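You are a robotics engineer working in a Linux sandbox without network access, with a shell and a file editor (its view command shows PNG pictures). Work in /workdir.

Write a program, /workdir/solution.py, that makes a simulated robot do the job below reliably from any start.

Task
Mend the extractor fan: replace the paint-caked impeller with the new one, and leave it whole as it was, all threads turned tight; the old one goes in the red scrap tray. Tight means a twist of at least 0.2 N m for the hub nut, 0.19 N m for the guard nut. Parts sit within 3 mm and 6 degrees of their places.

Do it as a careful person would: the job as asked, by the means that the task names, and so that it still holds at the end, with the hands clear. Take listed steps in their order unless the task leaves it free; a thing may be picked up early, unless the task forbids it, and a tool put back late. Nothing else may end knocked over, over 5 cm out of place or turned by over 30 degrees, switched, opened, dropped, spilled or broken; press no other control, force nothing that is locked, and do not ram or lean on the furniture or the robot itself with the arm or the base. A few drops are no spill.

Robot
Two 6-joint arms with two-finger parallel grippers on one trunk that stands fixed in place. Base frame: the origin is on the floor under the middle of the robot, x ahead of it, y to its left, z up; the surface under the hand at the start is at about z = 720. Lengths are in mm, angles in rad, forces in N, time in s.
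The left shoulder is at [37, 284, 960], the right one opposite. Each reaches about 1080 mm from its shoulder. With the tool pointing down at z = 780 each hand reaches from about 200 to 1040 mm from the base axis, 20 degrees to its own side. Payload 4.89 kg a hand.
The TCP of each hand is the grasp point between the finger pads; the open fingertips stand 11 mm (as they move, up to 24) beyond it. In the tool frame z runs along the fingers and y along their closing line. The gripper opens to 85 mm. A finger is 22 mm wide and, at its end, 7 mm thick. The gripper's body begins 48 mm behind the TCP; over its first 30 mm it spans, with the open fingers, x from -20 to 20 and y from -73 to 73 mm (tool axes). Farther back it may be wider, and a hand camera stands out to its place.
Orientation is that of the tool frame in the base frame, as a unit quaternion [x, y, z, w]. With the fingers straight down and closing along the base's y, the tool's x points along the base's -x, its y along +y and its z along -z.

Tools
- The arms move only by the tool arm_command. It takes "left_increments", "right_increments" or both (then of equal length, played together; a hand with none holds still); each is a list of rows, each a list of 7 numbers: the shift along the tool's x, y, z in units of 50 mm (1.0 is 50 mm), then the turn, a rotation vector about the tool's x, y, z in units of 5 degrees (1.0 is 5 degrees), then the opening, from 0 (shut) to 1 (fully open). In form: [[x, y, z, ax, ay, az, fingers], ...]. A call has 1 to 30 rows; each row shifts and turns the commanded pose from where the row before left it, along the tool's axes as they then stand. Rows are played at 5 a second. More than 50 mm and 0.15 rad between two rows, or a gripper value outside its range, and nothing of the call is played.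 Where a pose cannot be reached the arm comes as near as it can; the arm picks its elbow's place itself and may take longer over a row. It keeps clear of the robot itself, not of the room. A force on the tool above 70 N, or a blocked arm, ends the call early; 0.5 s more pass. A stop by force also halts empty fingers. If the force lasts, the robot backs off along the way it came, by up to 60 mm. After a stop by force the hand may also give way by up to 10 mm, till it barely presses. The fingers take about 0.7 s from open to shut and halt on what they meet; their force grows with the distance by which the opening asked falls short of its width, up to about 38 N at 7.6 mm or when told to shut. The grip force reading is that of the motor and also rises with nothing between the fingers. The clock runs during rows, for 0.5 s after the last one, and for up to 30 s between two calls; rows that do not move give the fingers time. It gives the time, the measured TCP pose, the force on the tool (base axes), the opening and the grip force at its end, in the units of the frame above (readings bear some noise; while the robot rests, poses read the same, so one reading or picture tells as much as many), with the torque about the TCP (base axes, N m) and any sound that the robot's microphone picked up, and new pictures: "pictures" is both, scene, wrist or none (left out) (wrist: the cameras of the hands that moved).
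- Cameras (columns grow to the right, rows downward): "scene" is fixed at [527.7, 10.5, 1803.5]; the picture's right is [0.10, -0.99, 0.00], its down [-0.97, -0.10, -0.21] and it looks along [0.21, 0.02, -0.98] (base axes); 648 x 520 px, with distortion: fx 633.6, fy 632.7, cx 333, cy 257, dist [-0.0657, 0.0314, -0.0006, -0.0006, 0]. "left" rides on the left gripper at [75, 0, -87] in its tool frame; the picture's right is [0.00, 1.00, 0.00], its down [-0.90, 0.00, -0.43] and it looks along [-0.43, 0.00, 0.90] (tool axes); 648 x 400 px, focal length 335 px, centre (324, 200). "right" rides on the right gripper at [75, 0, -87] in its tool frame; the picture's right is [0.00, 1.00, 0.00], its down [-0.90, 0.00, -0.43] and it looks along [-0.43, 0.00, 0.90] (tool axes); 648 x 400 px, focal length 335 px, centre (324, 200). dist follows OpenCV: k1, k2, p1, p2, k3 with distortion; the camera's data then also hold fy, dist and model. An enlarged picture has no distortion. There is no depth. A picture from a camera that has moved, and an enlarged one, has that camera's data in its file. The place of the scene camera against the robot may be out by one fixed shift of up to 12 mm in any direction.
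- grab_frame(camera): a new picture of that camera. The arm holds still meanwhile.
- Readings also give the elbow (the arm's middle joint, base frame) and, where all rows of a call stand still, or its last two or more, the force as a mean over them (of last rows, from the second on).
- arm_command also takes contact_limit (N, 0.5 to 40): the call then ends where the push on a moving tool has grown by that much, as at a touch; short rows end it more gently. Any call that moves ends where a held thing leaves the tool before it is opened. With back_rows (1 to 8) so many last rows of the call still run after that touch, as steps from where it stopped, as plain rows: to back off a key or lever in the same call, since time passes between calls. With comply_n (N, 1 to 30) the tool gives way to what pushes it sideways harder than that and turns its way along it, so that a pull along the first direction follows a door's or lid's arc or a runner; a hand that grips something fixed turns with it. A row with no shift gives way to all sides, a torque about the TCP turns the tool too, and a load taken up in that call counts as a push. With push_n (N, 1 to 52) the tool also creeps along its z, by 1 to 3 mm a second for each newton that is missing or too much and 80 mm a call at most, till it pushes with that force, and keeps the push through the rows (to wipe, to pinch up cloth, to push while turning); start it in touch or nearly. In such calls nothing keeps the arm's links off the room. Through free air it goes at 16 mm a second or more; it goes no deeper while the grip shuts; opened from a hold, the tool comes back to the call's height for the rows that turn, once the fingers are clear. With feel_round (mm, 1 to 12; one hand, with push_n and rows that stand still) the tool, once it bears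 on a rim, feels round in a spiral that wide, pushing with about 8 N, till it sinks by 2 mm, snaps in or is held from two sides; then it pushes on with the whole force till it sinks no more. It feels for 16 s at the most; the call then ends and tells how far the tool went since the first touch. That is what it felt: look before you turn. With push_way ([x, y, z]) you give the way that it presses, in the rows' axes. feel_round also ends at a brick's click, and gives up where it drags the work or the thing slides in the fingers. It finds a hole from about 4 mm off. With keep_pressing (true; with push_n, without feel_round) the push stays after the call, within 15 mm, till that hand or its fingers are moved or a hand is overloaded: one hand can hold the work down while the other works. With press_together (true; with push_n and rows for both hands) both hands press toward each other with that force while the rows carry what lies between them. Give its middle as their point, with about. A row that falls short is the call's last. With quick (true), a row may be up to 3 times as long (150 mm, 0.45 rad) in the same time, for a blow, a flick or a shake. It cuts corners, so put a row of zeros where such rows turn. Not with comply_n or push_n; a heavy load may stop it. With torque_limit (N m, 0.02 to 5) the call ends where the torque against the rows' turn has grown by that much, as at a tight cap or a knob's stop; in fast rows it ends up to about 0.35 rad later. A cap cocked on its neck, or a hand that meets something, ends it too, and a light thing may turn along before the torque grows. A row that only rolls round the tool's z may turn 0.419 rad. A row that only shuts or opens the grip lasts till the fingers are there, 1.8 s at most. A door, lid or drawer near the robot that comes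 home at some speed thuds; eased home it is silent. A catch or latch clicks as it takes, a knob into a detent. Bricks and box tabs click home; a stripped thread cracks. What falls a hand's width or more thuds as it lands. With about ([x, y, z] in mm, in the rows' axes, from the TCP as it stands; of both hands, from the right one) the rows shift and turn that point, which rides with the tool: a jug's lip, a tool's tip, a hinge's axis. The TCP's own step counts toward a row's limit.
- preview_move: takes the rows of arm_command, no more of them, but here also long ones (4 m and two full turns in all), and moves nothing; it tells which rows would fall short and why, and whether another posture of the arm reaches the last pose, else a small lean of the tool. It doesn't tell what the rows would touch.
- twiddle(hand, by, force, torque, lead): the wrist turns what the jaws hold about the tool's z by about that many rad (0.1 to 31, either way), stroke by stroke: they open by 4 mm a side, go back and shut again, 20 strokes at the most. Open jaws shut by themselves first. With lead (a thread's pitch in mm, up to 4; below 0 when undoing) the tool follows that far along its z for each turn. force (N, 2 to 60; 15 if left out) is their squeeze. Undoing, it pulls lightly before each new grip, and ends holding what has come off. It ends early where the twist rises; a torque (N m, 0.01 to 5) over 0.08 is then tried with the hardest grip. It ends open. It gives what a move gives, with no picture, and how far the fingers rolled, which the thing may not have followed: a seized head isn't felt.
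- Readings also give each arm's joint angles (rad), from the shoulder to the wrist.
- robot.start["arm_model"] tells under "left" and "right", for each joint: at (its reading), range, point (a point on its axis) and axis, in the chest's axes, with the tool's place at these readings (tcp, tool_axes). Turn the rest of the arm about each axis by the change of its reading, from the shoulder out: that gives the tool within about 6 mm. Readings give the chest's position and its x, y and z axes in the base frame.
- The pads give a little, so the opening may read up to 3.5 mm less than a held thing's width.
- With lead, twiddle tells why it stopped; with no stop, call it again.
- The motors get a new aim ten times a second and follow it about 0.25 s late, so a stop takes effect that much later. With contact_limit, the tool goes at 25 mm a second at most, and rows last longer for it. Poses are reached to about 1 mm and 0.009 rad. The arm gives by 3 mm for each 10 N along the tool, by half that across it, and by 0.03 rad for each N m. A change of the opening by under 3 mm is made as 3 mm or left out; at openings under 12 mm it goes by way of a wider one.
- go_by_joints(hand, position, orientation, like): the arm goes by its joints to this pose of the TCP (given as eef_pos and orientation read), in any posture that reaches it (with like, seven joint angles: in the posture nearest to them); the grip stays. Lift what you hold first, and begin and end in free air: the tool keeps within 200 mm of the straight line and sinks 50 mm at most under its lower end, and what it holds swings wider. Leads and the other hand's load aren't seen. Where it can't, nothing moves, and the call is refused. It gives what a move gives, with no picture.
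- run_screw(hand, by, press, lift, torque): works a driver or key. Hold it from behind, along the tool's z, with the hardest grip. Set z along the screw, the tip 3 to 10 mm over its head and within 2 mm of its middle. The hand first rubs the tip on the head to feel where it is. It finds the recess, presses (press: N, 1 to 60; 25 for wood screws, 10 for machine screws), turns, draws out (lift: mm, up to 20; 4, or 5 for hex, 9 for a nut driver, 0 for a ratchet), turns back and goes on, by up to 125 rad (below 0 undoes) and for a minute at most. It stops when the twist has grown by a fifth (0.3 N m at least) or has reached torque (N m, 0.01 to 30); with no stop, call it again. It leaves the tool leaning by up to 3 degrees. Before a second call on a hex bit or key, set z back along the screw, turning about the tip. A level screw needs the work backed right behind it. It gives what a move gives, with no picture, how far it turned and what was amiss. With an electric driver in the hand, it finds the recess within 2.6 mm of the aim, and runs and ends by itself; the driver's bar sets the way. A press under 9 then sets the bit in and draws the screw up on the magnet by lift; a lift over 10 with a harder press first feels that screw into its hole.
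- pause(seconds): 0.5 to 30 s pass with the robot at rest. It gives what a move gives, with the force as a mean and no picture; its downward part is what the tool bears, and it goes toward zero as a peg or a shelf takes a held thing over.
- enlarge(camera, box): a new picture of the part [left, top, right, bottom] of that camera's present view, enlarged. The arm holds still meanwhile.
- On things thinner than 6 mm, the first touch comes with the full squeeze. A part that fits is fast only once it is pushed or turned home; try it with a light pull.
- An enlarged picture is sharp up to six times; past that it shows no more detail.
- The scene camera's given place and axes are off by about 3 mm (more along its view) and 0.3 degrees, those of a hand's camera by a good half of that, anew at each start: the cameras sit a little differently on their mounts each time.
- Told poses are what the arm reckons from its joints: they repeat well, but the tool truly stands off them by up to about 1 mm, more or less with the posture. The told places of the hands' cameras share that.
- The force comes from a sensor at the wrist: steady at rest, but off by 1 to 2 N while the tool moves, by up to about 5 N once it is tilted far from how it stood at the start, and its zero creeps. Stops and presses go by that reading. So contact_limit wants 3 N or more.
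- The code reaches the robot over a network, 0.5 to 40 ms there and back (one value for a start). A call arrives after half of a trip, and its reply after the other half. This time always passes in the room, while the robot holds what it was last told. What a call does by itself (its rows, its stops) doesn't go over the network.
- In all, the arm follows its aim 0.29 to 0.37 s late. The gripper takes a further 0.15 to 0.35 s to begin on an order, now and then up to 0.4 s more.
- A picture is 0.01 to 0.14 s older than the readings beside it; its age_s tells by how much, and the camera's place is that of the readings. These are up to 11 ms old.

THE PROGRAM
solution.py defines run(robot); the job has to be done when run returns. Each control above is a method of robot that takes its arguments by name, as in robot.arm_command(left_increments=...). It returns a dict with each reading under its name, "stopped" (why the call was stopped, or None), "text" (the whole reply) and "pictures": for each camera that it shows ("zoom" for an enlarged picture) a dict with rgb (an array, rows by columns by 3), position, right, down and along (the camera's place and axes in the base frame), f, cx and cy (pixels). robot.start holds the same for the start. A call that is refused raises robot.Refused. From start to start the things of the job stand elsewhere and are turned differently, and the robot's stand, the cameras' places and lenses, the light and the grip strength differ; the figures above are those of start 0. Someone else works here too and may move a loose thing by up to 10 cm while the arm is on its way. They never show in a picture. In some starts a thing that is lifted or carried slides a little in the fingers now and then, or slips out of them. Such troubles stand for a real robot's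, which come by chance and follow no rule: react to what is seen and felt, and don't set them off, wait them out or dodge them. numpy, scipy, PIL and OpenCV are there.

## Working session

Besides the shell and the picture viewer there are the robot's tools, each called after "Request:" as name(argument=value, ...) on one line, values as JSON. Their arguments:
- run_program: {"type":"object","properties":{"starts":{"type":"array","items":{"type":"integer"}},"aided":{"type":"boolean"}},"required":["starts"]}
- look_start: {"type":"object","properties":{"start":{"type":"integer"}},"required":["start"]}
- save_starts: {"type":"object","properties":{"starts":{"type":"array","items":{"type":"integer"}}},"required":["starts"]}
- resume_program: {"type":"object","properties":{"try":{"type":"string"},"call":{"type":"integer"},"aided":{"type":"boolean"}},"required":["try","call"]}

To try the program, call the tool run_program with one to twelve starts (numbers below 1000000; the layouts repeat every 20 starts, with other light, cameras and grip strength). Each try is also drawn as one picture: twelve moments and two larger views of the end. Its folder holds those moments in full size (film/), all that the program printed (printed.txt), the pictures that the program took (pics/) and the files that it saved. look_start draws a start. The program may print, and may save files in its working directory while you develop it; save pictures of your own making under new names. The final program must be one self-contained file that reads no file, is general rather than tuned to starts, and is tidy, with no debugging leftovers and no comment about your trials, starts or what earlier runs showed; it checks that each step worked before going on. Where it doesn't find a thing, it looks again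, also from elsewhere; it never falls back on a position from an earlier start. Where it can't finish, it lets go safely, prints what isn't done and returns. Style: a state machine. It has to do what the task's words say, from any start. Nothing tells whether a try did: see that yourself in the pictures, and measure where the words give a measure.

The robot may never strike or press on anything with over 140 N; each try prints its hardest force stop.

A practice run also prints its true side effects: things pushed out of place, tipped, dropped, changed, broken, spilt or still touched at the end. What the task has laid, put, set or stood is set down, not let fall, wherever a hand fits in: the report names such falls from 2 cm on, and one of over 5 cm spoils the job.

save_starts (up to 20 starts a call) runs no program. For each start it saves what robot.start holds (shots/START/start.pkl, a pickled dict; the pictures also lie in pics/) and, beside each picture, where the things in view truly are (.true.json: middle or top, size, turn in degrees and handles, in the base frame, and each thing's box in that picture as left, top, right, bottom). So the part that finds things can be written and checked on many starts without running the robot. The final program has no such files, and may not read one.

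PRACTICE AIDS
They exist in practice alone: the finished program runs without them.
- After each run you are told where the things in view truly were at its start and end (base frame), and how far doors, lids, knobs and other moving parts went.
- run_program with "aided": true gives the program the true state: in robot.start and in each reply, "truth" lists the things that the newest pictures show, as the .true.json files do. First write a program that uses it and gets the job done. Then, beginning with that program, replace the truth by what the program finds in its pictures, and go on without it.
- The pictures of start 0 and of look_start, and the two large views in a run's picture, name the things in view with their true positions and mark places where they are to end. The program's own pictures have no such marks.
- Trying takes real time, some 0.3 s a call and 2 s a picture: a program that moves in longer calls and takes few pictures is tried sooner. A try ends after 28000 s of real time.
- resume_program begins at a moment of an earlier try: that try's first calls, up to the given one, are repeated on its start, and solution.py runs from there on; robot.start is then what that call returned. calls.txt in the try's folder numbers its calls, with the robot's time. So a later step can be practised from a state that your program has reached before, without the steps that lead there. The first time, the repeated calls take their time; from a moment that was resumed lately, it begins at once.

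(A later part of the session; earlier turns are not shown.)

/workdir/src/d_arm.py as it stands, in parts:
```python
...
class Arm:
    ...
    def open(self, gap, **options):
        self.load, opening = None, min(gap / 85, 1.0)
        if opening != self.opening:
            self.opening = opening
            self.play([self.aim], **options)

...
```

```bash
cd /workdir; ls runs/027_start57 | head -30; cat src/z_dev.py; sed -n 1,200p runs/027_start57/log.txt | cut -c1-200
```

```text
calls.txt
film
film.png
fits.pkl
log.txt
pics
printed.txt
solution.py
v


# ======================= development wrapper =======================
import pickle as _pk, time as _tm, traceback as _tb, sys as _sys, os as _os
np.set_printoptions(suppress=True, precision=2, linewidth=220)
_LOG = open('log.txt', 'w'); _T0 = _tm.time(); _N = [0]; _TRUTH = {}; _CALLS = [0]
_os.makedirs('v', exist_ok=True)
def _log(*a): print(*a, file=_LOG, flush=True)
def _six(P): return np.r_[place(P), tilt(P), heading(P)]
def _note(r):
    seen = {}
    for o in r.get('truth') or []:
        n = o['name']; k = seen[n] = seen.get(n, -1) + 1
        if 'centre' not in o: continue
        v = (*o['centre'], o.get('yaw'), o.get('tilt'))
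        if n == 'guard nut': n += str(k)
        if _TRUTH.get(n) != v: _log('            T', n, v)
        _TRUTH[n] = v
def _caller():
    f = _sys._getframe(2); names = []
    while f and len(names) < 3:
        if f.f_code.co_name not in ('_w', 'move', 'rise', 'twist', '_play', '_look', '<lambda>', '<genexpr>', '<listcomp>'): names.append(f.f_code.co_name)
        f = f.f_back
    return '<'.join(names[:2])
_play0 = Arm.play
def _play(self, steps, **o):
    want = steps[-1]
    try: return _play0(self, steps, **o)
    finally:
        r = self.reply
        _log('  #%d %s %-26s t=%.1f n%d' % (_CALLS[0], self.side[0], _caller(), r['clock'], len(steps)), place(self.pose), 'e', (place(self.pose) - place(want)).round(1),
             rotvec(self.pose @ inv(want)).round(1), 'F', self.reading('contact_force'), 'Tz', self.reading('wrist_torque')[2], 'gap', self.gap, 'j6 %.0f' % self.roll, (r['stopped'] or '')[:90])
        _note(r)
Arm.play = _play
_vinit = View.__init__
def _vi(self, picture, tool, gap, mount):
    _vinit(self, picture, tool, gap, mount); self.n = _N[0]; _N[0] += 1
    p = {k: v for k, v in picture.items() if k != 'rgb'}; p.update(tool=tool, gap=gap, mount=mount, truth=None)
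    _pk.dump(p, open('v/%03d.pkl' % self.n, 'wb')); cv2.imwrite('v/%03d.png' % self.n, np.asarray(picture['rgb'])[:, :, ::-1])
View.__init__ = _vi
def _sname(s): return next(k if v is s else '%s[%d]' % (k, v.index(s)) for k, v in globals().items() if v is s or (k.endswith('_NUT') and s in v))
_fit0, _search0, _cal0 = fit, search, calibrate
def fit(views, shape, guess, slack, *a):
    P, q = _fit0(views, shape, guess, slack, *a)
    _log('      fit', _caller(), _sname(shape), 'v', [v.n for v in views], _six(P), 'd', place(P) - place(guess), 'stray %.2f' % stray(shape, P, guess), 'share %.2f' % q)
    _pk.dump(dict(views=[v.n for v in views], shape=_sname(shape), guess=guess, slack=slack, a=a, pose=P, share=q, who=_caller(), open=[v.open > .5 for v in views] if shape in (BASE_PLATE, TRAY) else None), open('fits.pkl', 'ab'))
    return P, q
def search(view, shape, near, radius, swing=180):
    t = _tm.process_time(); c = _search0(view, shape, near, radius, swing)
    _log('      search', _sname(shape), 'v', view.n, 'near', place(near), 'best', _six(c[0][1]), np.array([s for s, _ in c]), '%.1fs' % (_tm.process_time() - t)); return c
def calibrate(views, shape, guess, slack):
    T, P, q = _cal0(views, shape, guess, slack); _log('      CALIB', place(T), rotvec(T), _six(P), 'share %.2f' % q); return T, P, q
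_states0 = Repair.states
def _states(self):
    def w(name, f):
        def g():
            _log('== STATE', name, 'call', _CALLS[0], 'real %.0f' % (_tm.time() - _T0))
            _pk.dump(_snapshot(self, name), open('v/state_%04d.pkl' % _CALLS[0], 'wb'))
            try: f()
            except Exception as e: _log('!! SETBACK', name, ':', repr(e)); raise
        return name, g
    S = [w(*s) for s in _states0(self)]
    if RESUME:
        name = _restore(self, RESUME); S = S[[n for n, _ in S].index(name):]
    if LAST: S = S[:[n for n, _ in S].index(LAST) + 1]
    return S
Repair.states = _states
def _snapshot(s, name):
    return dict(name=name, calls=_CALLS[0], bench=s.bench.tolist(), arms=[(a.aim.tolist(), a.mount.tolist(), float(a.opening)) for a in (s.right, s.left)],
                parts=[(None if p.pose is None else p.pose.tolist(), None if p.seat is None else p.seat.tolist(), p.seated, p.posture) for p in s.parts])
def _restore(s, d):
    s.bench = np.array(d['bench']); _CALLS[0] = d['calls']
    for a, (aim, m, o) in zip((s.right, s.left), d['arms']): a.aim, a.mount, a.opening = np.array(aim), np.array(m), o
    for p, (pose, seat, seated, sh) in zip(s.parts, d['parts']):
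        p.pose = None if pose is None else np.array(pose); p.seat = p.seat if seat is None else np.array(seat); p.seated = seated; p.posture = sh if isinstance(sh, int) else 0
    s.housing.postures = [BASE_PLATE]
    return d['name']
class _Robot:
    def __init__(s, r):
        s._r = r; s.Refused = r.Refused; s.start = dict(r.start)
        if RESUME:
            s.start['pictures'] = {c: r.grab_frame(camera=c)['pictures'][c] for c in ('left', 'right')}
            s.start.update({k: v for k, v in r.pause(seconds=.5).items() if k != 'pictures'})
            s.start.setdefault('arm_model', {'right': {'point': [[60, -420, 0]]}, 'left': {'point': [[60, 420, 0]]}})
    def __getattr__(s, n):
        f = getattr(s._r, n)
        def g(**k): _CALLS[0] += 1; return f(**k)
        return g
_run0 = run
def run(robot):
    _note(robot.start)
    try: _run0(_Robot(robot))
    except Exception: _log(_tb.format_exc()); raise
    _log('== END real %.0f' % (_tm.time() - _T0))
RESUME = None
LAST = None
            T new impeller (695.0, 90.0, 740.0, 159.0, 0)
            T fan guard (825.0, -195.0, 811.0, -90.0, 0)
            T hub nut (825.0, -195.0, 788.0, -90.0, 0)
            T guard nut0 (825.0, -109.0, 813.0, -90.0, 0)
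            T guard nut1 (825.0, -281.0, 813.0, -90.0, 0)
            T paint-caked impeller (825.0, -198.0, 768.0, -90.0, 0)
            T fan housing (825.0, -195.0, 770.0, -90.0, 0)
== STATE draw back the left arm call 0 real 0
  #1 l draw_back<g                t=5.2 n23 [480.2 240.6 900. ] e [0.2 0.6 0. ] [ 0.1  0.1 -0.3] F [-0.3, 0.6, 1.0] Tz -0.01 gap 85.1 j6 -130 
== STATE find the fan call 1 real 4
  #2 r travel<find                t=8.6 n14 [ 716.9 -120.6 1022.3] e [-0.1 -0.2 -0.1] [-0.1  0.  -0.1] F [-0.4, -0.6, 0.8] Tz 0.01 gap 85.1 j6 14 
            T extractor fan board (825.0, -195.0, 724.0, -90.0, 0)
            T red scrap tray (903.0, 151.0, 743.0, -90.0, 0)
      search CLOSED_FAN v 2 near [ 820. -120.  728.] best [ 826. -194.  728.    0.  -90.] [0.82 0.46 0.38 0.37] 0.6s
      search CLOSED_FAN v 2 near [ 826. -194.  728.] best [ 826. -194.  728.    0.  -90.] [ 0.82 -1.   -1.   -1.  ] 0.1s
      search CLOSED_FAN v 2 near [854. -26. 728.] best [ 854.    -26.    728.      0.   -109.76] [ 0.45 -1.   -1.   -1.  ] 0.1s
      search CLOSED_FAN v 2 near [ 996. -306.  728.] best [ 996.   -306.    728.      0.   -118.54] [ 0.4 -1.  -1.  -1. ] 0.1s
      search CLOSED_FAN v 2 near [ 910. -292.  728.] best [ 910.   -292.    728.      0.     -8.78] [ 0.27 -1.   -1.   -1.  ] 0.1s
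      fit recognise<find CLOSED_FAN v [2] [ 826.08 -193.56  726.87    0.27  -90.02] d [ 0.08  0.44 -1.13] stray 1.63 share 0.88
  #5 r open<survey_fan            t=12.8 n1 [ 717.  -120.4 1022.4] e [0.1 0.2 0.1] [ 0.1 -0.  -0. ] F [-0.1, -1.0, 0.6] Tz 0.01 gap 0.0 j6 14 
  #6 r travel<survey_fan          t=15.2 n9 [ 826.6 -192.6  868.2] e [0.5 1.  0. ] [ 0.   0.1 -0.1] F [-0.5, -0.4, 0.2] Tz 0.01 gap 0.0 j6 7 
            T leaflet (1148.0, -172.0, 853.0, -84.0, 0)
  #7 r survey_fan<g               t=18.6 n23 [ 826.1 -192.7  843.5] e [-0.5 -0.1 20.3] [-0.  -0.1 -0. ] F [0.2, -0.2, 2.0] Tz 0.0 gap 0.0 j6 7 stopped in row 15 (right hand): the force on the tool cha
  #8 r survey_fan<g               t=19.6 n2 [ 826.5 -192.5  883.7] e [0.4 0.2 0.2] [ 0.  0. -0.] F [0.0, -0.1, 0.1] Tz -0.01 gap 0.0 j6 7 
  #9 r open<survey_fan            t=21.4 n1 [ 826.5 -192.4  883.8] e [0.4 0.3 0.3] [0.  0.  0.5] F [0.0, 0.1, 0.1] Tz 0.0 gap 85.1 j6 7 
  #10 r survey_fan<g               t=22.2 n1 [ 826.4 -193.9  896.8] e [ 0.3 -0.3 -0.4] [0.  0.  0.5] F [-0.1, 0.0, 0.0] Tz 0.0 gap 85.1 j6 6 
  #11 r roll_to<survey_fan         t=24.2 n7 [ 826.5 -194.   897.1] e [ 0.4 -0.4 -0.1] [0.3 0.  0.4] F [-0.1, 0.5, 0.2] Tz -0.02 gap 85.1 j6 -135 
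  #14 r survey_fan<g               t=26.2 n2 [ 826.5 -253.1  897.2] e [0.4 0.5 0. ] [0.4 0.1 0.4] F [0.0, -0.1, 0.3] Tz 0.0 gap 85.1 j6 -139 
  #15 r roll_to<survey_fan         t=27.8 n5 [ 826.8 -253.8  896.9] e [ 0.7 -0.2 -0.3] [-0.1 -0.   0.1] F [-0.2, 0.2, 0.3] Tz 0.01 gap 85.1 j6 -45 
  #18 r survey_fan<g               t=30.2 n4 [ 825.8 -132.9  896.8] e [-0.3  0.7 -0.4] [-0.1 -0.   0.2] F [0.1, -0.5, 0.0] Tz 0.0 gap 85.1 j6 -36 
  #19 r roll_to<survey_fan         t=31.6 n4 [ 826.5 -133.7  897.1] e [ 0.4 -0.1 -0.1] [0.  0.  0.1] F [0.3, 0.2, 0.2] Tz 0.01 gap 85.1 j6 45 
  #22 r survey_fan<g               t=33.6 n2 [ 826.7 -193.4  896.9] e [ 0.6  0.2 -0.3] [0.1 0.1 0.3] F [0.0, 0.4, 0.4] Tz 0.0 gap 85.1 j6 41 
  #23 r roll_to<survey_fan         t=35.2 n5 [ 826.7 -193.4  896.7] e [ 0.6  0.2 -0.5] [-0.   0.1  0.1] F [-0.5, 0.2, 0.7] Tz 0.0 gap 85.1 j6 135 
      search CLOSED_FAN v 3 near [ 826.08 -193.56  727.2 ] best [ 822.08 -197.56  727.2     0.    -90.02] [ 0.79 -1.   -1.   -1.  ] 0.0s
      fit calibrate<calibrate CLOSED_FAN v [3] [ 822.53 -196.57  727.91    0.48  -90.15] d [0.45 1.   0.71] stray 2.17 share 0.86
      search CLOSED_FAN v 4 near [ 826.08 -193.56  727.2 ] best [ 824.08 -193.56  727.2     0.    -90.02] [ 0.76 -1.   -1.   -1.  ] 0.0s
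      fit calibrate<calibrate CLOSED_FAN v [4] [ 823.37 -193.05  728.23    0.37  -90.03] d [-0.71  0.51  1.03] stray 2.02 share 0.91
      search CLOSED_FAN v 5 near [ 826.08 -193.56  727.2 ] best [ 826.08 -193.56  727.2     0.    -90.02] [ 0.86 -1.   -1.   -1.  ] 0.0s
      fit calibrate<calibrate CLOSED_FAN v [5] [ 826.4  -194.13  727.94    0.36  -89.96] d [ 0.32 -0.56  0.74] stray 1.69 share 0.91
      search CLOSED_FAN v 6 near [ 826.08 -193.56  727.2 ] best [ 826.08 -197.56  727.2     0.    -90.02] [ 0.76 -1.   -1.   -1.  ] 0.0s
      fit calibrate<calibrate CLOSED_FAN v [6] [ 825.66 -197.16  727.51    0.45  -89.99] d [-0.42  0.41  0.31] stray 1.43 share 0.82
      CALIB [ 0.4  -2.09  0.52] [-0.01  0.07  0.12] [ 824.65 -195.31  727.21    0.    -90.14] share 0.84
== STATE find the new impeller call 25 real 37
  #26 r travel<go_home             t=37.4 n2 [ 826.7 -193.4  896.8] e [ 0.6  0.2 -0.4] [-0.   0.1  0.3] F [-0.5, 0.5, 0.8] Tz 0.0 gap 85.1 j6 135 
  #27 r roll_to<travel             t=39.2 n6 [ 826.7 -193.3  896.8] e [ 0.6  0.3 -0.4] [0.2 0.  0.4] F [0.2, 0.1, 0.2] Tz 0.01 gap 85.1 j6 -0 
  #28 r travel<go_home             t=43.2 n17 [ 562.4 -521.2  948.5] e [ 2.4 -1.2 -1.5] [ 0.3 -0.1  0.3] F [0.0, 0.4, 0.5] Tz 0.0 gap 85.1 j6 -27 
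  #29 l travel<survey_spares       t=47.2 n17 [ 624.  -165.2  902. ] e [-0.6  0.1 -0.2] [ 0.1  0.  -0.2] F [-0.1, 0.0, -0.2] Tz 0.01 gap 85.1 j6 -100 
  #32 l travel<survey_spares       t=49.8 n5 [ 694.1 -144.9  901.8] e [-0.5  0.4 -0.4] [ 0.   0.1 -0.1] F [-0.7, 0.5, 0.5] Tz -0.03 gap 85.1 j6 -106 
      search CLOSED_FAN v 7 near [ 824.65 -195.31  727.21] best [ 826.65 -193.31  727.21    0.    -90.14] [ 0.83 -1.   -1.   -1.  ] 0.0s
      fit calibrate<calibrate CLOSED_FAN v [7] [ 828.04 -194.14  727.69    0.78  -90.06] d [ 1.4  -0.83  0.48] stray 2.19 share 0.73
      search CLOSED_FAN v 8 near [ 824.65 -195.31  727.21] best [ 826.65 -193.31  727.21    0.    -90.14] [ 0.86 -1.   -1.   -1.  ] 0.0s
      fit calibrate<calibrate CLOSED_FAN v [8] [ 827.41 -193.6   727.29    0.11  -90.  ] d [ 0.76 -0.29  0.08] stray 1.10 share 0.80
      CALIB [-2.02 -0.22 -1.83] [ 0.03 -0.05  0.14] [ 824.7  -195.28  727.21    0.    -90.12] share 0.77
  #35 l travel<find                t=53.7 n11 [617.6  87.5 901.5] e [-0.6 -0.5 -0.7] [-0.2 -0.1  0.1] F [-0.1, 0.4, 0.7] Tz -0.01 gap 85.1 j6 -120 
      search IMPELLER v 9 near [684.65 134.69 723.21] best [698.65  88.69 723.21   0.    13.5 ] [0.84 0.19 0.19 0.18] 0.1s
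      search IMPELLER v 9 near [698.65  88.69 723.21] best [698.65  88.69 723.21   0.    13.5 ] [ 0.84 -1.   -1.   -1.  ] 0.0s
      fit recognise<find IMPELLER v [9] [697.16  89.07 727.34   0.32  14.5 ] d [-1.49  0.39  4.13] stray 4.75 share 0.94
  #38 l open<measure               t=56.1 n1 [617.6  87.3 901.5] e [ 0.  -0.2  0. ] [0.1 0.  0. ] F [-0.3, 0.1, 0.6] Tz 0.01 gap 58.4 j6 -119 
  #39 l travel<measure             t=58.1 n7 [681.5   5.8 826. ] e [-0.3  0.1 -0. ] [0.2 0.  0.1] F [-0.8, 0.4, 0.8] Tz -0.03 gap 58.4 j6 -116 
  #42 l measure<find               t=60.1 n2 [661.   64.1 807.5] e [-0.1 -0.2  0.4] [-0.2 -0.1 -0.2] F [0.4, -0.3, 0.6] Tz 0.09 gap 58.4 j6 -120 
      search IMPELLER v 10 near [697.16  89.07 727.34] best [697.16  89.07 727.34   0.    14.5 ] [ 0.89 -1.   -1.   -1.  ] 0.0s
      search IMPELLER v 11 near [697.16  89.07 727.34] best [697.16  89.07 727.34   0.    14.5 ] [ 0.85 -1.   -1.   -1.  ] 0.0s
      fit identify<measure IMPELLER v [10, 11] [697.42  88.91 728.44   0.22  14.54] d [ 0.26 -0.17  1.1 ] stray 1.38 share 0.84
== STATE take off the first guard nut call 44 real 63
  #45 l travel<go_home             t=64.0 n11 [480.6 240.3 899.4] e [ 0.6  0.3 -0.6] [-0.2 -0.1 -0. ] F [-0.4, 0.3, 0.5] Tz -0.02 gap 58.4 j6 -129 
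  #46 r travel<visit_housing       t=68.1 n17 [ 824.8 -195.4  891.2] e [ 0.1 -0.1 -1. ] [-0.1  0.3 -0.1] F [-0.1, 0.2, 0.5] Tz 0.0 gap 85.1 j6 7 
      fit follow_housing<visit_housing BASE_PLATE v [12] [ 824.53 -195.29  727.21    0.    -90.22] d [-0.12  0.02 -0.  ] stray 0.30 share 1.00
  #49 r open<measure               t=70.3 n1 [ 824.7 -195.5  891. ] e [-0.1 -0.1 -0.2] [-0.  -0.  -0.1] F [-0.2, 0.0, 0.6] Tz 0.0 gap 45.9 j6 7 
  #50 r travel<measure             t=73.5 n13 [ 824.7 -109.2  888.8] e [-0.2  0.1 -0.4] [-0.2  0.   0.3] F [0.1, -0.1, 0.1] Tz -0.01 gap 45.9 j6 -67 
  #53 r measure<pick               t=77.4 n11 [ 824.7 -110.1  889.6] e [-0.2 -0.8  0.4] [ 0.1 -0.2 -0. ] F [-0.1, -0.2, 0.1] Tz 0.0 gap 45.9 j6 13 
      search GUARD_NUT[0] v 13 near [ 824.86 -109.31  804.21] best [ 824.26 -109.31  804.21    0.    -90.14] [0.82 0.29 0.17 0.15] 0.0s
      search GUARD_NUT[0] v 14 near [ 824.86 -109.31  804.21] best [ 824.86 -109.91  804.21    0.    -90.14] [0.76 0.23 0.22 0.19] 0.0s
      fit identify<measure GUARD_NUT[0] v [13, 14] [ 824.48 -109.74  804.68    1.23  -90.13] d [ 0.31  0.19 -0.89] stray 1.13 share 0.88
  #56 r grip<pick                  t=81.8 n14 [ 824.5 -109.5  835.2] e [0.  0.2 0.5] [ 0.1 -0.2 -0.1] F [0.1, 0.2, 1.1] Tz 0.01 gap 45.9 j6 13 
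      fit grip<pick GUARD_NUT[0] v [15] [ 824.83 -109.13  804.64    0.07  -90.13] d [ 0.34  0.61 -0.04] stray 0.71 share 0.97
  #59 r open<shut_on               t=84.2 n1 [ 824.5 -109.2  835.3] e [0.  0.5 0.6] [ 0.1 -0.2 -0.1] F [0.3, 1.8, 0.7] Tz 0.0 gap 26.1 j6 13 
      fit grip<pick GUARD_NUT[0] v [16] [ 824.82 -109.16  804.65    0.08  -90.13] d [ 0.34  0.58 -0.03] stray 0.69 share 1.00
  #62 r is_fast<unscrew            t=86.5 n9 [ 824.5 -109.2  835.3] e [ 0.  0. -8.] [ 0.1 -0.   0. ] F [0.1, -0.4, 0.8] Tz 0.01 gap 26.1 j6 13 stopped in row 3 (right hand): the force on the tool chan
< truncated lines 184-200 >
...4 (right hand): the force on the tool ch
  #78 r open<regrip                t=113.8 n1 [ 825.  -109.1  836. ] e [0.  0.1 0. ] [-0.  0.  0.] F [-0.1, 0.1, 0.2] Tz -0.01 gap 38.9 j6 -157 
  #79 r regrip<unscrew             t=114.6 n1 [ 825.  -109.2  836. ] e [ 0.   0.  -0.4] [-0.3  0.  -0. ] F [-0.1, -0.1, 0.3] Tz 0.0 gap 38.9 j6 -157 
  #80 r regrip<unscrew             t=118.0 n14 [ 824.9 -109.3  836.4] e [-0.1 -0.1  0. ] [-0.1  0.1 -0.1] F [-0.5, 0.0, 0.3] Tz 0.03 gap 38.9 j6 158 
  #81 r open<shut_on               t=119.2 n1 [ 825.  -109.3  836.5] e [ 0.  -0.1  0.1] [-0.   0.1 -0.1] F [-0.4, 0.7, 0.3] Tz 0.0 gap 26.1 j6 158 
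  #82 r roll_to<unscrew            t=123.0 n14 [ 824.7 -109.1  837.4] e [-0.3  0.2  0. ] [-0.1  0.   0.4] F [-0.2, 0.4, 0.6] Tz -0.01 gap 26.1 j6 -158 
            T guard nut0 (825.0, -109.0, 816.0, 125.0, 0)
  #83 r is_fast<unscrew            t=124.2 n9 [ 824.7 -109.1  837.4] e [ 0.  0. -8.] [-0.  -0.  -0.1] F [-0.2, 0.5, 0.2] Tz 0.04 gap 26.1 j6 -158 stopped in row 4 (right hand): the force on the tool c
  #84 r is_fast<unscrew            t=125.7 n9 [ 824.7 -109.1  837.4] e [ 0.  0. -8.] [ 0. -0. -0.] F [-0.8, 0.2, 0.2] Tz 0.04 gap 26.1 j6 -158 stopped in row 5 (right hand): the force on the tool chan
  #85 r open<regrip                t=126.8 n1 [ 824.7 -109.1  837.5] e [0.  0.  0.1] [ 0. -0. -0.] F [-0.1, 0.6, 0.2] Tz 0.01 gap 38.9 j6 -158 
  #86 r regrip<unscrew             t=127.6 n1 [ 824.7 -109.1  837.4] e [0.  0.  0.1] [-0.1  0.1  0. ] F [0.0, 0.8, 0.7] Tz 0.01 gap 38.9 j6 -158 
  #87 r regrip<unscrew             t=131.0 n14 [ 824.8 -109.   837.2] e [ 0.1  0.1 -0.1] [-0.   0.1 -0.3] F [-0.1, -0.3, 0.7] Tz 0.01 gap 38.9 j6 158 
  #88 r open<shut_on               t=132.6 n1 [ 824.8 -109.   837.3] e [0.1 0.1 0. ] [-0.1  0.1 -0.3] F [0.4, -0.3, 1.1] Tz 0.0 gap 26.1 j6 158 
  #89 r roll_to<unscrew            t=136.4 n14 [ 825.  -109.2  838.3] e [ 0.2 -0.2  0.1] [-0.1 -0.2  0.1] F [0.2, 0.3, 1.0] Tz -0.01 gap 26.1 j6 -158 
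            T guard nut0 (825.0, -109.0, 816.0, 81.0, 0)
  #90 r is_fast<unscrew            t=137.6 n9 [ 825.  -109.2  838.3] e [ 0.  0. -8.] [-0.  0.  0.] F [-0.1, -0.1, 0.7] Tz 0.02 gap 26.1 j6 -158 stopped in row 4 (right hand): the force on the tool cha
            T guard nut0 (825.0, -109.0, 816.0, 80.0, 0)
  #91 r is_fast<unscrew            t=139.0 n9 [ 825.  -109.2  838.3] e [ 0.  0. -8.] [-0.  0.  0.] F [-0.7, -0.1, 0.6] Tz 0.02 gap 26.1 j6 -158 stopped in row 5 (right hand): the force on the tool cha
  #92 r open<regrip                t=140.6 n1 [ 825.  -109.2  838.3] e [0. 0. 0.] [-0.  0.  0.] F [0.2, 0.0, 0.6] Tz -0.01 gap 38.9 j6 -158 
            T guard nut0 (825.0, -109.0, 816.0, 81.0, 0)
  #93 r regrip<unscrew             t=141.4 n1 [ 825.  -109.2  838.4] e [0.  0.  0.1] [ 0.2  0.2 -0. ] F [-0.3, 0.0, 0.7] Tz 0.01 gap 38.9 j6 -158 
  #94 r regrip<unscrew             t=144.8 n14 [ 824.8 -109.   838.6] e [-0.2  0.2  0.3] [ 0.  -0.1 -0.2] F [0.4, -0.1, 0.4] Tz -0.02 gap 38.9 j6 158 
  #95 r open<shut_on               t=146.2 n1 [ 824.8 -109.3  838.4] e [-0.2 -0.1  0.1] [-0.  -0.  -0.2] F [0.9, -0.5, 1.3] Tz -0.02 gap 26.1 j6 158 
  #96 r roll_to<unscrew            t=150.0 n14 [ 825.  -109.1  839.4] e [0.2 0.2 0.1] [-0.1  0.   0.1] F [0.2, 0.2, 0.7] Tz 0.0 gap 26.1 j6 -157 
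            T guard nut0 (825.0, -109.0, 817.0, 35.0, 0)
  #97 r is_fast<unscrew            t=151.2 n9 [ 825.  -109.1  839.4] e [ 0.  0. -8.] [ 0. -0.  0.] F [-0.2, 0.0, 0.3] Tz 0.04 gap 26.1 j6 -157 stopped in row 4 (right hand): the force on the tool chan
  #98 r is_fast<unscrew            t=152.6 n9 [ 825.  -109.1  839.4] e [ 0.  0. -8.] [ 0. -0.  0.] F [-0.4, 0.0, 0.4] Tz 0.04 gap 26.1 j6 -157 stopped in row 5 (right hand): the force on the tool chan
  #99 r open<regrip                t=153.8 n1 [ 825.  -109.1  839.4] e [0. 0. 0.] [ 0. -0.  0.] F [0.1, -0.1, 0.3] Tz 0.01 gap 38.9 j6 -157 
  #100 r regrip<unscrew             t=154.6 n1 [ 825.  -109.1  839.4] e [0.  0.  0.1] [-0.1  0.  -0. ] F [-0.1, 0.1, 0.4] Tz 0.01 gap 38.9 j6 -157 
  #101 r regrip<unscrew             t=158.0 n14 [ 824.5 -109.6  838.9] e [-0.5 -0.5 -0.4] [ 0.5  0.  -0.1] F [0.5, -0.2, 0.6] Tz 0.01 gap 38.9 j6 158 
  #102 r open<shut_on               t=159.4 n1 [ 824.8 -109.2  839.4] e [-0.2 -0.1  0.1] [ 0.4 -0.  -0.1] F [1.2, -1.5, 1.1] Tz -0.01 gap 26.1 j6 158 
  #103 r roll_to<unscrew            t=163.2 n14 [ 824.8 -109.3  840.5] e [ 0.  -0.1  0.2] [-0.2  0.2  0.1] F [-0.6, -0.2, 0.5] Tz -0.02 gap 26.1 j6 -158 
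            T guard nut0 (825.0, -109.0, 818.0, -10.0, 0)
  #104 r is_fast<unscrew            t=164.4 n9 [ 824.8 -109.3  840.5] e [ 0.  0. -8.] [ 0. -0.  0.] F [-0.5, -0.1, -0.6] Tz 0.03 gap 26.1 j6 -158 stopped in row 4 (right hand): the force on the tool c
  #105 r is_fast<unscrew            t=165.7 n9 [ 824.8 -109.3  840.5] e [ 0.  0. -8.] [ 0. -0.  0.] F [-0.9, 0.1, -0.4] Tz 0.03 gap 26.1 j6 -158 stopped in row 4 (right hand): the force on the tool ch
  #106 r open<regrip                t=166.9 n1 [ 824.9 -109.3  840.5] e [0.1 0.  0. ] [ 0. -0.  0.] F [-0.6, 0.3, 0.6] Tz 0.01 gap 38.9 j6 -158 
  #107 r regrip<unscrew             t=167.7 n1 [ 824.8 -109.3  840.4] e [0. 0. 0.] [ 0.1  0.2 -0. ] F [-0.2, 0.0, 0.5] Tz 0.01 gap 38.9 j6 -158 
  #108 r regrip<unscrew             t=171.1 n14 [ 825.5 -109.8  840. ] e [ 0.7 -0.5 -0.4] [ 0.  -0.1 -0.1] F [0.4, -0.2, 0.2] Tz 0.01 gap 38.9 j6 158 
  #109 r open<shut_on               t=172.5 n1 [ 824.9 -109.1  840. ] e [ 0.1  0.2 -0.4] [ 0.1 -0.1  0.3] F [0.0, 0.0, 0.5] Tz 0.01 gap 26.1 j6 157 
  #110 r roll_to<unscrew            t=176.3 n14 [ 825.  -109.6  841.2] e [ 0.1 -0.5  0.3] [ 0.2  0.  -0. ] F [0.2, 0.1, 0.5] Tz 0.01 gap 26.1 j6 -158 
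            T guard nut0 (825.0, -109.0, 819.0, -55.0, 1)
  #111 r is_fast<unscrew            t=178.7 n9 [ 824.8 -109.4  849.1] e [-0.2  0.2 -0.1] [-0.4 -0.1  0.1] F [0.0, -0.1, 0.0] Tz 0.01 gap 26.1 j6 -158 
            T guard nut0 (825.0, -109.0, 827.0, -55.0, 1)
  #112 r lift<put_aside             t=179.8 n3 [ 825.1 -109.1  860.2] e [0.1 0.5 0.3] [-0.4 -0.1  0.1] F [-0.3, 0.1, 0.0] Tz 0.01 gap 26.1 j6 -158 
            T guard nut0 (825.0, -109.0, 838.0, -55.0, 1)
  #113 r travel<put_aside           t=180.8 n2 [ 825.1 -109.1  860. ] e [0.1 0.5 0.1] [-0.  -0.1  0.1] F [-0.5, -0.2, 0.0] Tz 0.01 gap 26.1 j6 -158 
  #114 r roll_to<travel             t=182.8 n7 [ 824.7 -109.3  859.8] e [-0.3  0.3 -0.1] [-0.3  0.3  0. ] F [0.2, -0.4, 0.2] Tz 0.02 gap 26.1 j6 0 
            T guard nut0 (825.0, -109.0, 838.0, 147.0, 1)
  #115 r travel<put_aside           t=187.2 n19 [ 553.6 -435.8  769.7] e [-0.8 -0.3  2.8] [-0.5  0.2  0.2] F [0.1, 0.2, 0.6] Tz 0.01 gap 26.1 j6 -17 
            T guard nut0 (554.0, -436.0, 748.0, 135.0, 1)
  #116 r lower<put_aside            t=190.2 n13 [ 553.5 -435.3  750. ] e [-0.1  0.5  5.1] [ 0.1  0.  -0. ] F [-0.2, 0.1, 1.4] Tz 0.01 gap 26.1 j6 -17 stopped in row 12 (right hand): the force on the t
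            T guard nut0 (554.0, -435.0, 728.0, 135.0, 1)
  #117 r open<release               t=191.4 n1 [ 553.5 -435.3  750. ] e [0. 0. 0.] [ 0. -0.  0.] F [-0.2, 0.1, 1.2] Tz 0.01 gap 46.9 j6 -17 
            T guard nut0 (554.0, -435.0, 728.0, 135.0, 0)
  #118 r release<put_aside          t=192.3 n1 [ 553.8 -435.5  780.3] e [ 0.2 -0.4  0.3] [-0.  -0.1 -0.3] F [0.5, 0.1, 0.7] Tz 0.01 gap 46.9 j6 -17 
== STATE take off the second guard nut call 118 real 266
  #119 r travel<visit_housing       t=196.1 n16 [ 824.9 -197.2  892.8] e [ 0.2 -1.9  0.6] [-0.3 -0.2 -0.3] F [0.1, 0.2, 0.6] Tz 0.02 gap 46.9 j6 7 
      fit follow_housing<visit_housing BASE_PLATE v [17] [ 824.97 -195.23  727.21    0.    -90.04] d [ 0.32  0.08 -0.  ] stray 0.53 share 1.00
  #122 r open<measure               t=198.0 n1 [ 825.7 -196.6  893. ] e [0.8 0.6 0.2] [-0.  -0.1  0. ] F [-0.2, -0.1, 0.6] Tz 0.03 gap 46.9 j6 7 
  #123 r travel<measure             t=201.2 n13 [ 825.2 -281.   889.1] e [ 0.7  0.3 -0.1] [ 0.4  0.3 -0.2] F [0.0, 0.3, 0.2] Tz 0.01 gap 46.9 j6 -80 
  #126 r measure<pick               t=204.8 n10 [ 824.5 -281.2  888.8] e [ 0.   0.1 -0.4] [-0.1 -0.2  0.1] F [0.1, -0.1, 0.2] Tz 0.01 gap 46.9 j6 0 
      search GUARD_NUT[0] v 18 near [ 824.45 -281.31  804.21] best [ 825.05 -280.71  804.21    0.    -90.14] [0.7  0.23 0.21 0.19] 0.0s
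      search GUARD_NUT[0] v 19 near [ 824.45 -281.31  804.21] best [ 825.05 -280.71  804.21    0.    -90.14] [0.68 0.24 0.23 0.21] 0.0s
      fit identify<measure GUARD_NUT[0] v [18, 19] [ 824.52 -281.2   804.72    1.14  -90.12] d [-0.53 -0.49  0.5 ] stray 0.88 share 0.89
  #129 r grip<pick                  t=209.2 n14 [ 824.6 -280.9  834.5] e [ 0.1  0.3 -0.2] [-0.1 -0.2  0.3] F [-0.2, 0.0, 0.8] Tz 0.02 gap 46.9 j6 0 
      fit grip<pick GUARD_NUT[0] v [20] [ 824.42 -281.21  804.67    0.07  -90.13] d [-0.1  -0.02 -0.04] stray 0.11 share 0.93
  #132 r open<shut_on               t=212.3 n1 [ 824.6 -281.1  834.6] e [ 0.1  0.1 -0.1] [-0.2 -0.2  0.3] F [-0.3, 0.1, 1.1] Tz 0.01 gap 26.1 j6 0 
      fit grip<pick GUARD_NUT[0] v [21] [ 824.48 -281.17  804.67    0.09  -90.12] d [-0.04  0.03 -0.04] stray 0.07 share 1.00
  #135 r is_fast<unscrew            t=214.6 n9 [ 824.6 -281.1  834.6] e [ 0.  0. -8.] [-0. -0.  0.] F [-0.9, 0.1, 0.8] Tz 0.02 gap 26.1 j6 0 stopped in row 4 (right hand): the force on the tool change
  #136 r is_fast<unscrew            t=216.0 n9 [ 824.6 -281.1  834.6] e [ 0.  0. -8.] [-0. -0.  0.] F [-1.1, 0.0, 1.0] Tz 0.02 gap 26.1 j6 0 stopped in row 4 (right hand): the force on the tool change
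  #137 r open<regrip                t=217.2 n1 [ 824.6 -281.1  834.7] e [0.  0.  0.1] [-0. -0.  0.] F [-0.3, 0.3, 0.9] Tz 0.02 gap 38.9 j6 0 
  #138 r regrip<unscrew             t=218.0 n1 [ 824.6 -281.1  834.7] e [0. 0. 0.] [ 0.3  0.1 -0. ] F [0.0, -0.1, 0.4] Tz 0.02 gap 38.9 j6 0 
  #139 r regrip<unscrew             t=219.8 n6 [ 824.6 -280.6  834.7] e [0.  0.5 0. ] [ 0.2 -0.2 -0.2] F [0.8, 0.1, 0.8] Tz 0.01 gap 38.9 j6 135 
  #140 r open<shut_on               t=221.1 n1 [ 824.9 -280.9  834.9] e [0.3 0.2 0.2] [ 0.1 -0.2 -0.2] F [1.2, -0.8, 1.3] Tz 0.01 gap 26.1 j6 135 
  #141 r roll_to<unscrew            t=224.7 n13 [ 825.1 -281.3  835.9] e [ 0.2 -0.4  0.2] [-0.2  0.3  0.2] F [1.5, 0.5, 0.5] Tz 0.01 gap 26.1 j6 -158 
            T guard nut1 (825.0, -281.0, 814.0, -157.0, 0)
  #142 r is_fast<unscrew            t=226.0 n9 [ 825.1 -281.3  835.9] e [ 0.  0. -8.] [-0.1 -0.1 -0.1] F [0.7, -0.2, 0.5] Tz 0.0 gap 26.1 j6 -158 stopped in row 4 (right hand): the force on the tool c
  #143 r is_fast<unscrew            t=227.2 n9 [ 825.1 -281.3  835.9] e [ 0.  0. -8.] [ 0.  0. -0.] F [0.1, -0.2, 0.4] Tz 0.0 gap 26.1 j6 -158 stopped in row 4 (right hand): the force on the tool chan
  #144 r open<regrip                t=228.4 n1 [ 825.1 -281.3  836. ] e [0.  0.  0.1] [0. 0. 0.] F [0.2, -0.2, 0.5] Tz 0.0 gap 38.9 j6 -158 
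  #145 r regrip<unscrew             t=229.2 n1 [ 825.2 -281.2  836. ] e [0.1 0.1 0.3] [ 0.6  0.  -0. ] F [0.2, 0.1, 0.4] Tz 0.02 gap 38.9 j6 -158 
  #146 r regrip<unscrew             t=232.7 n14 [ 824.8 -280.9  835.5] e [-0.3  0.4 -0.2] [ 0.2  0.  -0. ] F [0.0, 0.5, 0.3] Tz 0.01 gap 38.9 j6 157 
  #147 r open<shut_on               t=234.1 n1 [ 824.9 -281.2  835.6] e [-0.2  0.1 -0.1] [ 0.1 -0.1 -0. ] F [0.0, 0.1, 0.6] Tz 0.01 gap 26.1 j6 157 
  #148 r roll_to<unscrew            t=237.9 n14 [ 824.7 -281.3  836.5] e [-0.2 -0.1  0. ] [-0.  -0.  -0.1] F [0.2, -0.1, -2.0] Tz 0.02 gap 26.1 j6 -157 
            T guard nut1 (825.0, -281.0, 815.0, 158.0, 0)
  #149 r is_fast<unscrew            t=239.3 n9 [ 824.8 -281.3  836.5] e [ 0.1  0.  -8. ] [ 0.   0.  -0.1] F [-0.7, 0.1, 0.4] Tz 0.02 gap 26.1 j6 -157 stopped in row 4 (right hand): the force on the to
  #150 r is_fast<unscrew            t=240.6 n9 [ 824.8 -281.3  836.5] e [ 0.  0. -8.] [-0.  0. -0.] F [-0.4, 0.3, 0.5] Tz 0.02 gap 26.1 j6 -157 stopped in row 4 (right hand): the force on the tool cha
  #151 r open<regrip                t=241.8 n1 [ 824.8 -281.3  836.6] e [0.  0.  0.1] [ 0. -0. -0.] F [0.1, 0.2, 0.5] Tz 0.0 gap 38.9 j6 -157 
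  #152 r regrip<unscrew             t=242.6 n1 [ 824.8 -281.3  836.5] e [ 0.   0.  -0.1] [ 0.1 -0.1  0. ] F [0.3, 0.1, 0.2] Tz 0.0 gap 38.9 j6 -157 
  #153 r regrip<unscrew             t=246.0 n14 [ 824.7 -281.2  836.7] e [-0.1  0.1  0.1] [ 0.1  0.  -0. ] F [0.4, 0.0, 0.8] Tz 0.01 gap 38.9 j6 158 
  #154 r open<shut_on               t=247.2 n1 [ 824.7 -281.2  836.7] e [-0.1  0.1  0.1] [ 0.1  0.  -0. ] F [0.3, 0.0, 0.9] Tz -0.01 gap 26.1 j6 158 
  #155 r roll_to<unscrew            t=251.0 n14 [ 825.  -281.3  837.7] e [ 0.3 -0.1  0.1] [-0.1  0.1  0.3] F [0.5, -0.1, 0.5] Tz -0.02 gap 26.1 j6 -158 
            T guard nut1 (825.0, -281.0, 815.0, 113.0, 0)
  #156 r is_fast<unscrew            t=252.2 n9 [ 825.  -281.3  837.7] e [ 0.  0. -8.] [-0. -0. -0.] F [-0.4, 0.3, -0.6] Tz 0.03 gap 26.1 j6 -158 stopped in row 4 (right hand): the force on the tool ch
  #157 r is_fast<unscrew            t=253.5 n9 [ 825.  -281.3  837.7] e [ 0.  0. -8.] [-0. -0. -0.] F [-0.4, -0.2, -1.2] Tz 0.02 gap 26.1 j6 -158 stopped in row 4 (right hand): the force on the tool c
  #158 r open<regrip                t=254.9 n1 [ 825.  -281.3  837.8] e [0.  0.  0.1] [-0. -0.  0.] F [-0.3, 0.0, 0.3] Tz 0.0 gap 38.9 j6 -158 
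  #159 r regrip<unscrew             t=255.7 n1 [ 825.  -281.3  837.7] e [0.  0.  0.1] [0.  0.1 0. ] F [-0.1, -0.1, 0.4] Tz 0.0 gap 38.9 j6 -158 
  #160 r regrip<unscrew             t=259.1 n14 [ 825.  -281.5  837.8] e [ 0.  -0.2  0.2] [ 0.1 -0.1 -0.3] F [0.3, -0.1, 0.7] Tz 0.01 gap 38.9 j6 158 
  #161 r open<shut_on               t=260.5 n1 [ 824.9 -281.3  837.9] e [-0.1  0.   0.3] [ 0.2  0.  -0.3] F [0.0, 0.4, 0.9] Tz 0.0 gap 26.1 j6 157 
  #162 r roll_to<unscrew            t=264.3 n14 [ 824.8 -281.3  838.8] e [-0.1  0.   0. ] [-0.1 -0.2  0. ] F [0.2, -0.2, 0.6] Tz -0.02 gap 26.1 j6 -157 
            T guard nut1 (825.0, -281.0, 816.0, 68.0, 0)
  #163 r is_fast<unscrew            t=265.6 n9 [ 824.8 -281.3  838.8] e [ 0.  0. -8.] [ 0.   0.  -0.1] F [0.0, -0.2, -1.0] Tz 0.02 gap 26.1 j6 -157 stopped in row 4 (right hand): the force on the tool
  #164 r is_fast<unscrew            t=266.9 n9 [ 824.8 -281.2  838.8] e [ 0.   0.1 -8. ] [-0.  0. -0.] F [-0.4, -0.2, -0.6] Tz 0.02 gap 26.1 j6 -157 stopped in row 4 (right hand): the force on the too
  #165 r open<regrip                t=268.1 n1 [ 824.8 -281.2  838.8] e [0. 0. 0.] [ 0. -0. -0.] F [0.3, 0.2, 0.4] Tz -0.01 gap 38.9 j6 -157 
  #166 r regrip<unscrew             t=268.9 n1 [ 824.8 -281.2  838.8] e [0.  0.  0.3] [ 0.1 -0.1  0. ] F [0.1, 0.4, 0.0] Tz -0.01 gap 38.9 j6 -157 
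  #167 r regrip<unscrew             t=272.3 n14 [ 824.9 -281.1  838.6] e [0.1 0.1 0.1] [ 0.  -0.2 -0. ] F [0.3, 0.1, 0.5] Tz -0.01 gap 38.9 j6 158 
  #168 r open<shut_on               t=273.9 n1 [ 824.9 -281.1  838.7] e [0.1 0.1 0.2] [ 0.1 -0.3  0.1] F [0.1, 0.3, 0.8] Tz -0.02 gap 26.1 j6 158 
```

```bash
cd /workdir; for s in $(seq 55 66); do echo == $s; cat runs/027_start$s/printed.txt | cut -c1-160 | head -8; done; ls runs/027_start57/film
```

```text
== 55
The fan is mended.
== 56
While trying to fetch the new impeller: the new impeller slipped out of the fingers.
The fan is mended.
== 57
While trying to tighten the second guard nut: the second guard nut slipped out of the fingers.
While trying to tighten the second guard nut: the second guard nut slipped out of the fingers.
The fan is mended.
== 58
While trying to put on the new impeller: the new impeller slipped out of the fingers.
The fan is mended.
== 59
While trying to take off the old impeller: the old impeller slipped out of the fingers.
While trying to put on the new impeller: the new impeller slid in the fingers.
The fan is mended.
== 60
The fan is mended.
== 61
The fan is mended.
== 62
While trying to tighten the first guard nut: the first guard nut slipped out of the fingers.
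The fan is mended.
== 63
While trying to put on the guard: the guard slid in the fingers.
The fan is mended.
== 64
The fan is mended.
== 65
The fan is mended.
== 66
While trying to fetch the new impeller: the new impeller slipped out of the fingers.
The fan is mended.
00_0s.png
01_35s.png
02_88s.png
03_124s.png
04_197s.png
05_278s.png
06_430s.png
07_596s.png
08_736s.png
09_862s.png
10_1063s.png
11_1187s.png
```

```bash
cd /workdir; for s in $(seq 55 66); do echo == $s; grep -E "tighten<screw_home|release<put_on_nut" runs/027_start$s/log.txt | awk '{for(i=1;i<=NF;i++) if($i=="Tz") printf "%s%s ", ($3 ~ /release/ ? "|" : ""), $(i+1)} END{print ""}'; done; python3 - <<'E'
import re,glob,collections
d=collections.defaultdict(list)
for f in glob.glob('/workdir/runs/027_start*/log.txt'):
    for l in open(f):
        m=re.match(r'\s+fit (\S+) (\S+) .*share (\S+)',l)
        if m: d[m[1],m[2]].append(float(m[3]))
        m=re.match(r'\s+CALIB.*share (\S+)',l)
        if m: d['calib',''].append(float(m[1]))
import numpy as np
for k,v in sorted(d.items()): print(k,len(v),np.sort(v)[:6],np.median(v))
E
```

```text
== 55
0.14 0.18 0.18 0.16 0.28 0.33 0.36 0.27 0.17 0.1 -0.04 0.21 0.42 0.44 |0.01 0.14 0.19 0.23 0.28 0.38 0.45 |-0.01 0.11 0.15 0.2 0.2 0.26 0.26 0.34 0.39 |-0.03 
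== 56
0.11 0.12 0.17 0.23 0.25 0.33 0.37 |-0.02 0.1 0.14 0.14 0.26 0.34 0.29 0.39 |-0.01 0.15 0.2 0.22 0.29 0.35 0.35 |-0.01 
== 57
0.17 0.18 0.19 0.19 0.36 0.38 0.43 |0.01 0.29 0.31 0.38 0.47 |0.03 0.15 0.21 0.19 0.25 0.27 0.31 0.4 0.41 |0.01 
== 58
0.12 0.15 0.18 0.25 0.32 0.41 |-0.03 0.15 0.07 0.22 0.26 0.18 0.15 0.09 -0.04 0.32 0.3 0.4 |-0.04 0.18 0.2 0.18 0.3 0.27 0.3 0.18 0.14 0.06 0.05 0.38 0.36 0.43 |-0.03 
== 59
0.14 0.2 0.24 0.23 0.38 0.4 0.44 |0.01 0.15 0.19 0.27 0.31 0.37 0.42 |-0.01 0.18 0.21 0.19 0.28 0.26 0.39 0.38 |-0.01 
== 60
0.13 0.18 0.2 0.19 0.13 0.03 -0.04 0.23 0.29 0.31 0.37 0.44 |0.0 0.12 0.14 0.09 -0.06 0.15 0.21 0.15 0.28 0.33 0.42 |-0.02 0.08 0.14 0.17 0.17 0.14 -0.01 -0.03 0.23 0.22 0.28 0.38 0.42 |-0.02 
== 61
0.18 0.11 0.21 0.2 0.35 0.34 0.26 0.21 0.13 -0.01 0.32 0.44 0.5 |-0.01 0.1 0.16 0.19 0.24 0.31 0.29 0.26 0.22 0.15 0.06 0.11 0.36 0.42 0.47 |-0.01 0.15 0.2 0.12 0.23 0.33 0.31 0.29 0.26 0.15 0.12 0.0 0.37 0.44 0.49 |0.0 
== 62
0.14 0.19 0.2 0.24 0.35 0.36 |-0.03 0.05 0.05 0.05 0.09 0.15 0.14 0.14 0.28 0.32 0.36 0.37 |-0.03 0.17 0.25 0.28 0.33 0.39 |-0.01 
== 63
0.17 0.26 0.29 0.33 0.37 0.47 |-0.01 0.14 0.18 0.22 0.2 0.29 0.35 0.27 0.24 0.16 0.11 -0.04 0.31 0.43 0.47 |-0.01 0.16 0.16 0.2 0.25 0.25 0.38 0.43 |-0.03 
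== 64
0.15 0.18 0.23 0.18 0.3 0.36 0.29 0.22 0.13 0.02 0.28 0.38 0.48 |-0.01 0.11 0.2 0.2 0.2 0.1 0.01 0.26 0.29 0.33 0.45 |-0.01 0.11 0.12 0.14 0.23 0.25 0.3 0.33 0.26 0.19 0.16 0.09 0.17 0.35 0.44 0.44 |-0.01 
== 65
0.15 0.16 0.26 0.22 0.37 0.29 0.24 0.16 0.04 0.15 0.38 0.46 0.48 |-0.01 0.17 0.2 0.28 0.29 0.32 0.25 0.18 0.11 0.0 0.17 0.35 0.4 0.49 |-0.02 0.17 0.11 0.21 0.27 0.24 0.29 0.22 0.1 0.03 0.12 0.31 0.4 0.41 |-0.02 
== 66
0.04 0.17 0.17 0.22 0.26 0.3 0.24 0.15 0.1 -0.02 0.35 0.39 0.45 |-0.04 0.13 0.19 0.23 0.28 0.21 0.11 0.08 0.09 0.28 0.35 0.42 |-0.02 0.12 0.2 0.25 0.32 0.33 0.37 |-0.03 
('bring_to_seat<put_on', 'GUARD') 13 [0.35 0.64 0.67 0.68 0.69 0.69] 0.76
('bring_to_seat<put_on', 'IMPELLER') 13 [0.53 0.67 0.85 0.86 0.86 0.88] 0.88
('bring_to_seat<start_thread', 'GUARD_NUT[0]') 24 [0.98 0.98 0.98 0.98 0.98 0.98] 1.0
('bring_to_seat<start_thread', 'HUB_NUT[0]') 12 [0.98 1.   1.   1.   1.   1.  ] 1.0
('calib', '') 24 [0.68 0.72 0.74 0.76 0.77 0.78] 0.82
('calibrate<calibrate', 'CLOSED_FAN') 72 [0.55 0.57 0.61 0.63 0.65 0.65] 0.84
('follow_housing<bring_to_seat', 'BASE_PLATE') 62 [0.81 0.81 0.81 0.93 0.94 0.94] 1.0
('follow_housing<visit_housing', 'BASE_PLATE') 127 [0.8  0.8  0.8  0.81 0.81 0.83] 1.0
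('grip<pick', 'GUARD') 50 [0.7  0.7  0.71 0.71 0.71 0.72] 0.82
('grip<pick', 'GUARD_NUT[0]') 102 [0.92 0.92 0.93 0.93 0.93 0.93] 0.98
('grip<pick', 'HUB_NUT[0]') 48 [0.95 0.96 0.96 0.97 0.97 0.97] 1.0
('grip<pick', 'IMPELLER') 106 [0.76 0.78 0.78 0.79 0.79 0.81] 0.88
('identify<measure', 'GUARD') 37 [0.8  0.81 0.81 0.82 0.83 0.84] 0.91
('identify<measure', 'GUARD_NUT[0]') 79 [0.   0.03 0.07 0.09 0.76 0.78] 0.92
('identify<measure', 'GUARD_NUT[1]') 31 [0.01 0.06 0.06 0.07 0.41 0.44] 0.52
('identify<measure', 'GUARD_NUT[2]') 31 [0.   0.03 0.08 0.22 0.49 0.52] 0.62
('identify<measure', 'HUB_NUT[0]') 36 [0.83 0.83 0.85 0.85 0.86 0.86] 0.9
('identify<measure', 'HUB_NUT[1]') 12 [0.44 0.44 0.46 0.47 0.47 0.47] 0.475
('identify<measure', 'HUB_NUT[2]') 12 [0.58 0.58 0.59 0.6  0.6  0.61] 0.61
('identify<measure', 'IMPELLER') 93 [0.12 0.14 0.16 0.33 0.64 0.74] 0.88
('recognise<find', 'CLOSED_FAN') 12 [0.85 0.87 0.88 0.88 0.89 0.89] 0.905
('recognise<find', 'GUARD_NUT[0]') 6 [0.65 0.73 0.77 0.8  0.8  0.93] 0.785
('recognise<find', 'GUARD_NUT[2]') 1 [1.] 1.0
('recognise<find', 'IMPELLER') 16 [0.92 0.94 0.94 0.94 0.95 0.95] 0.96
('recognise<find', 'TRAY') 12 [0.9  0.95 0.95 0.95 0.95 0.97] 0.975
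('recognise<scrap_old_impeller', 'TRAY') 12 [0.81 1.   1.   1.   1.   1.  ] 1.0
```

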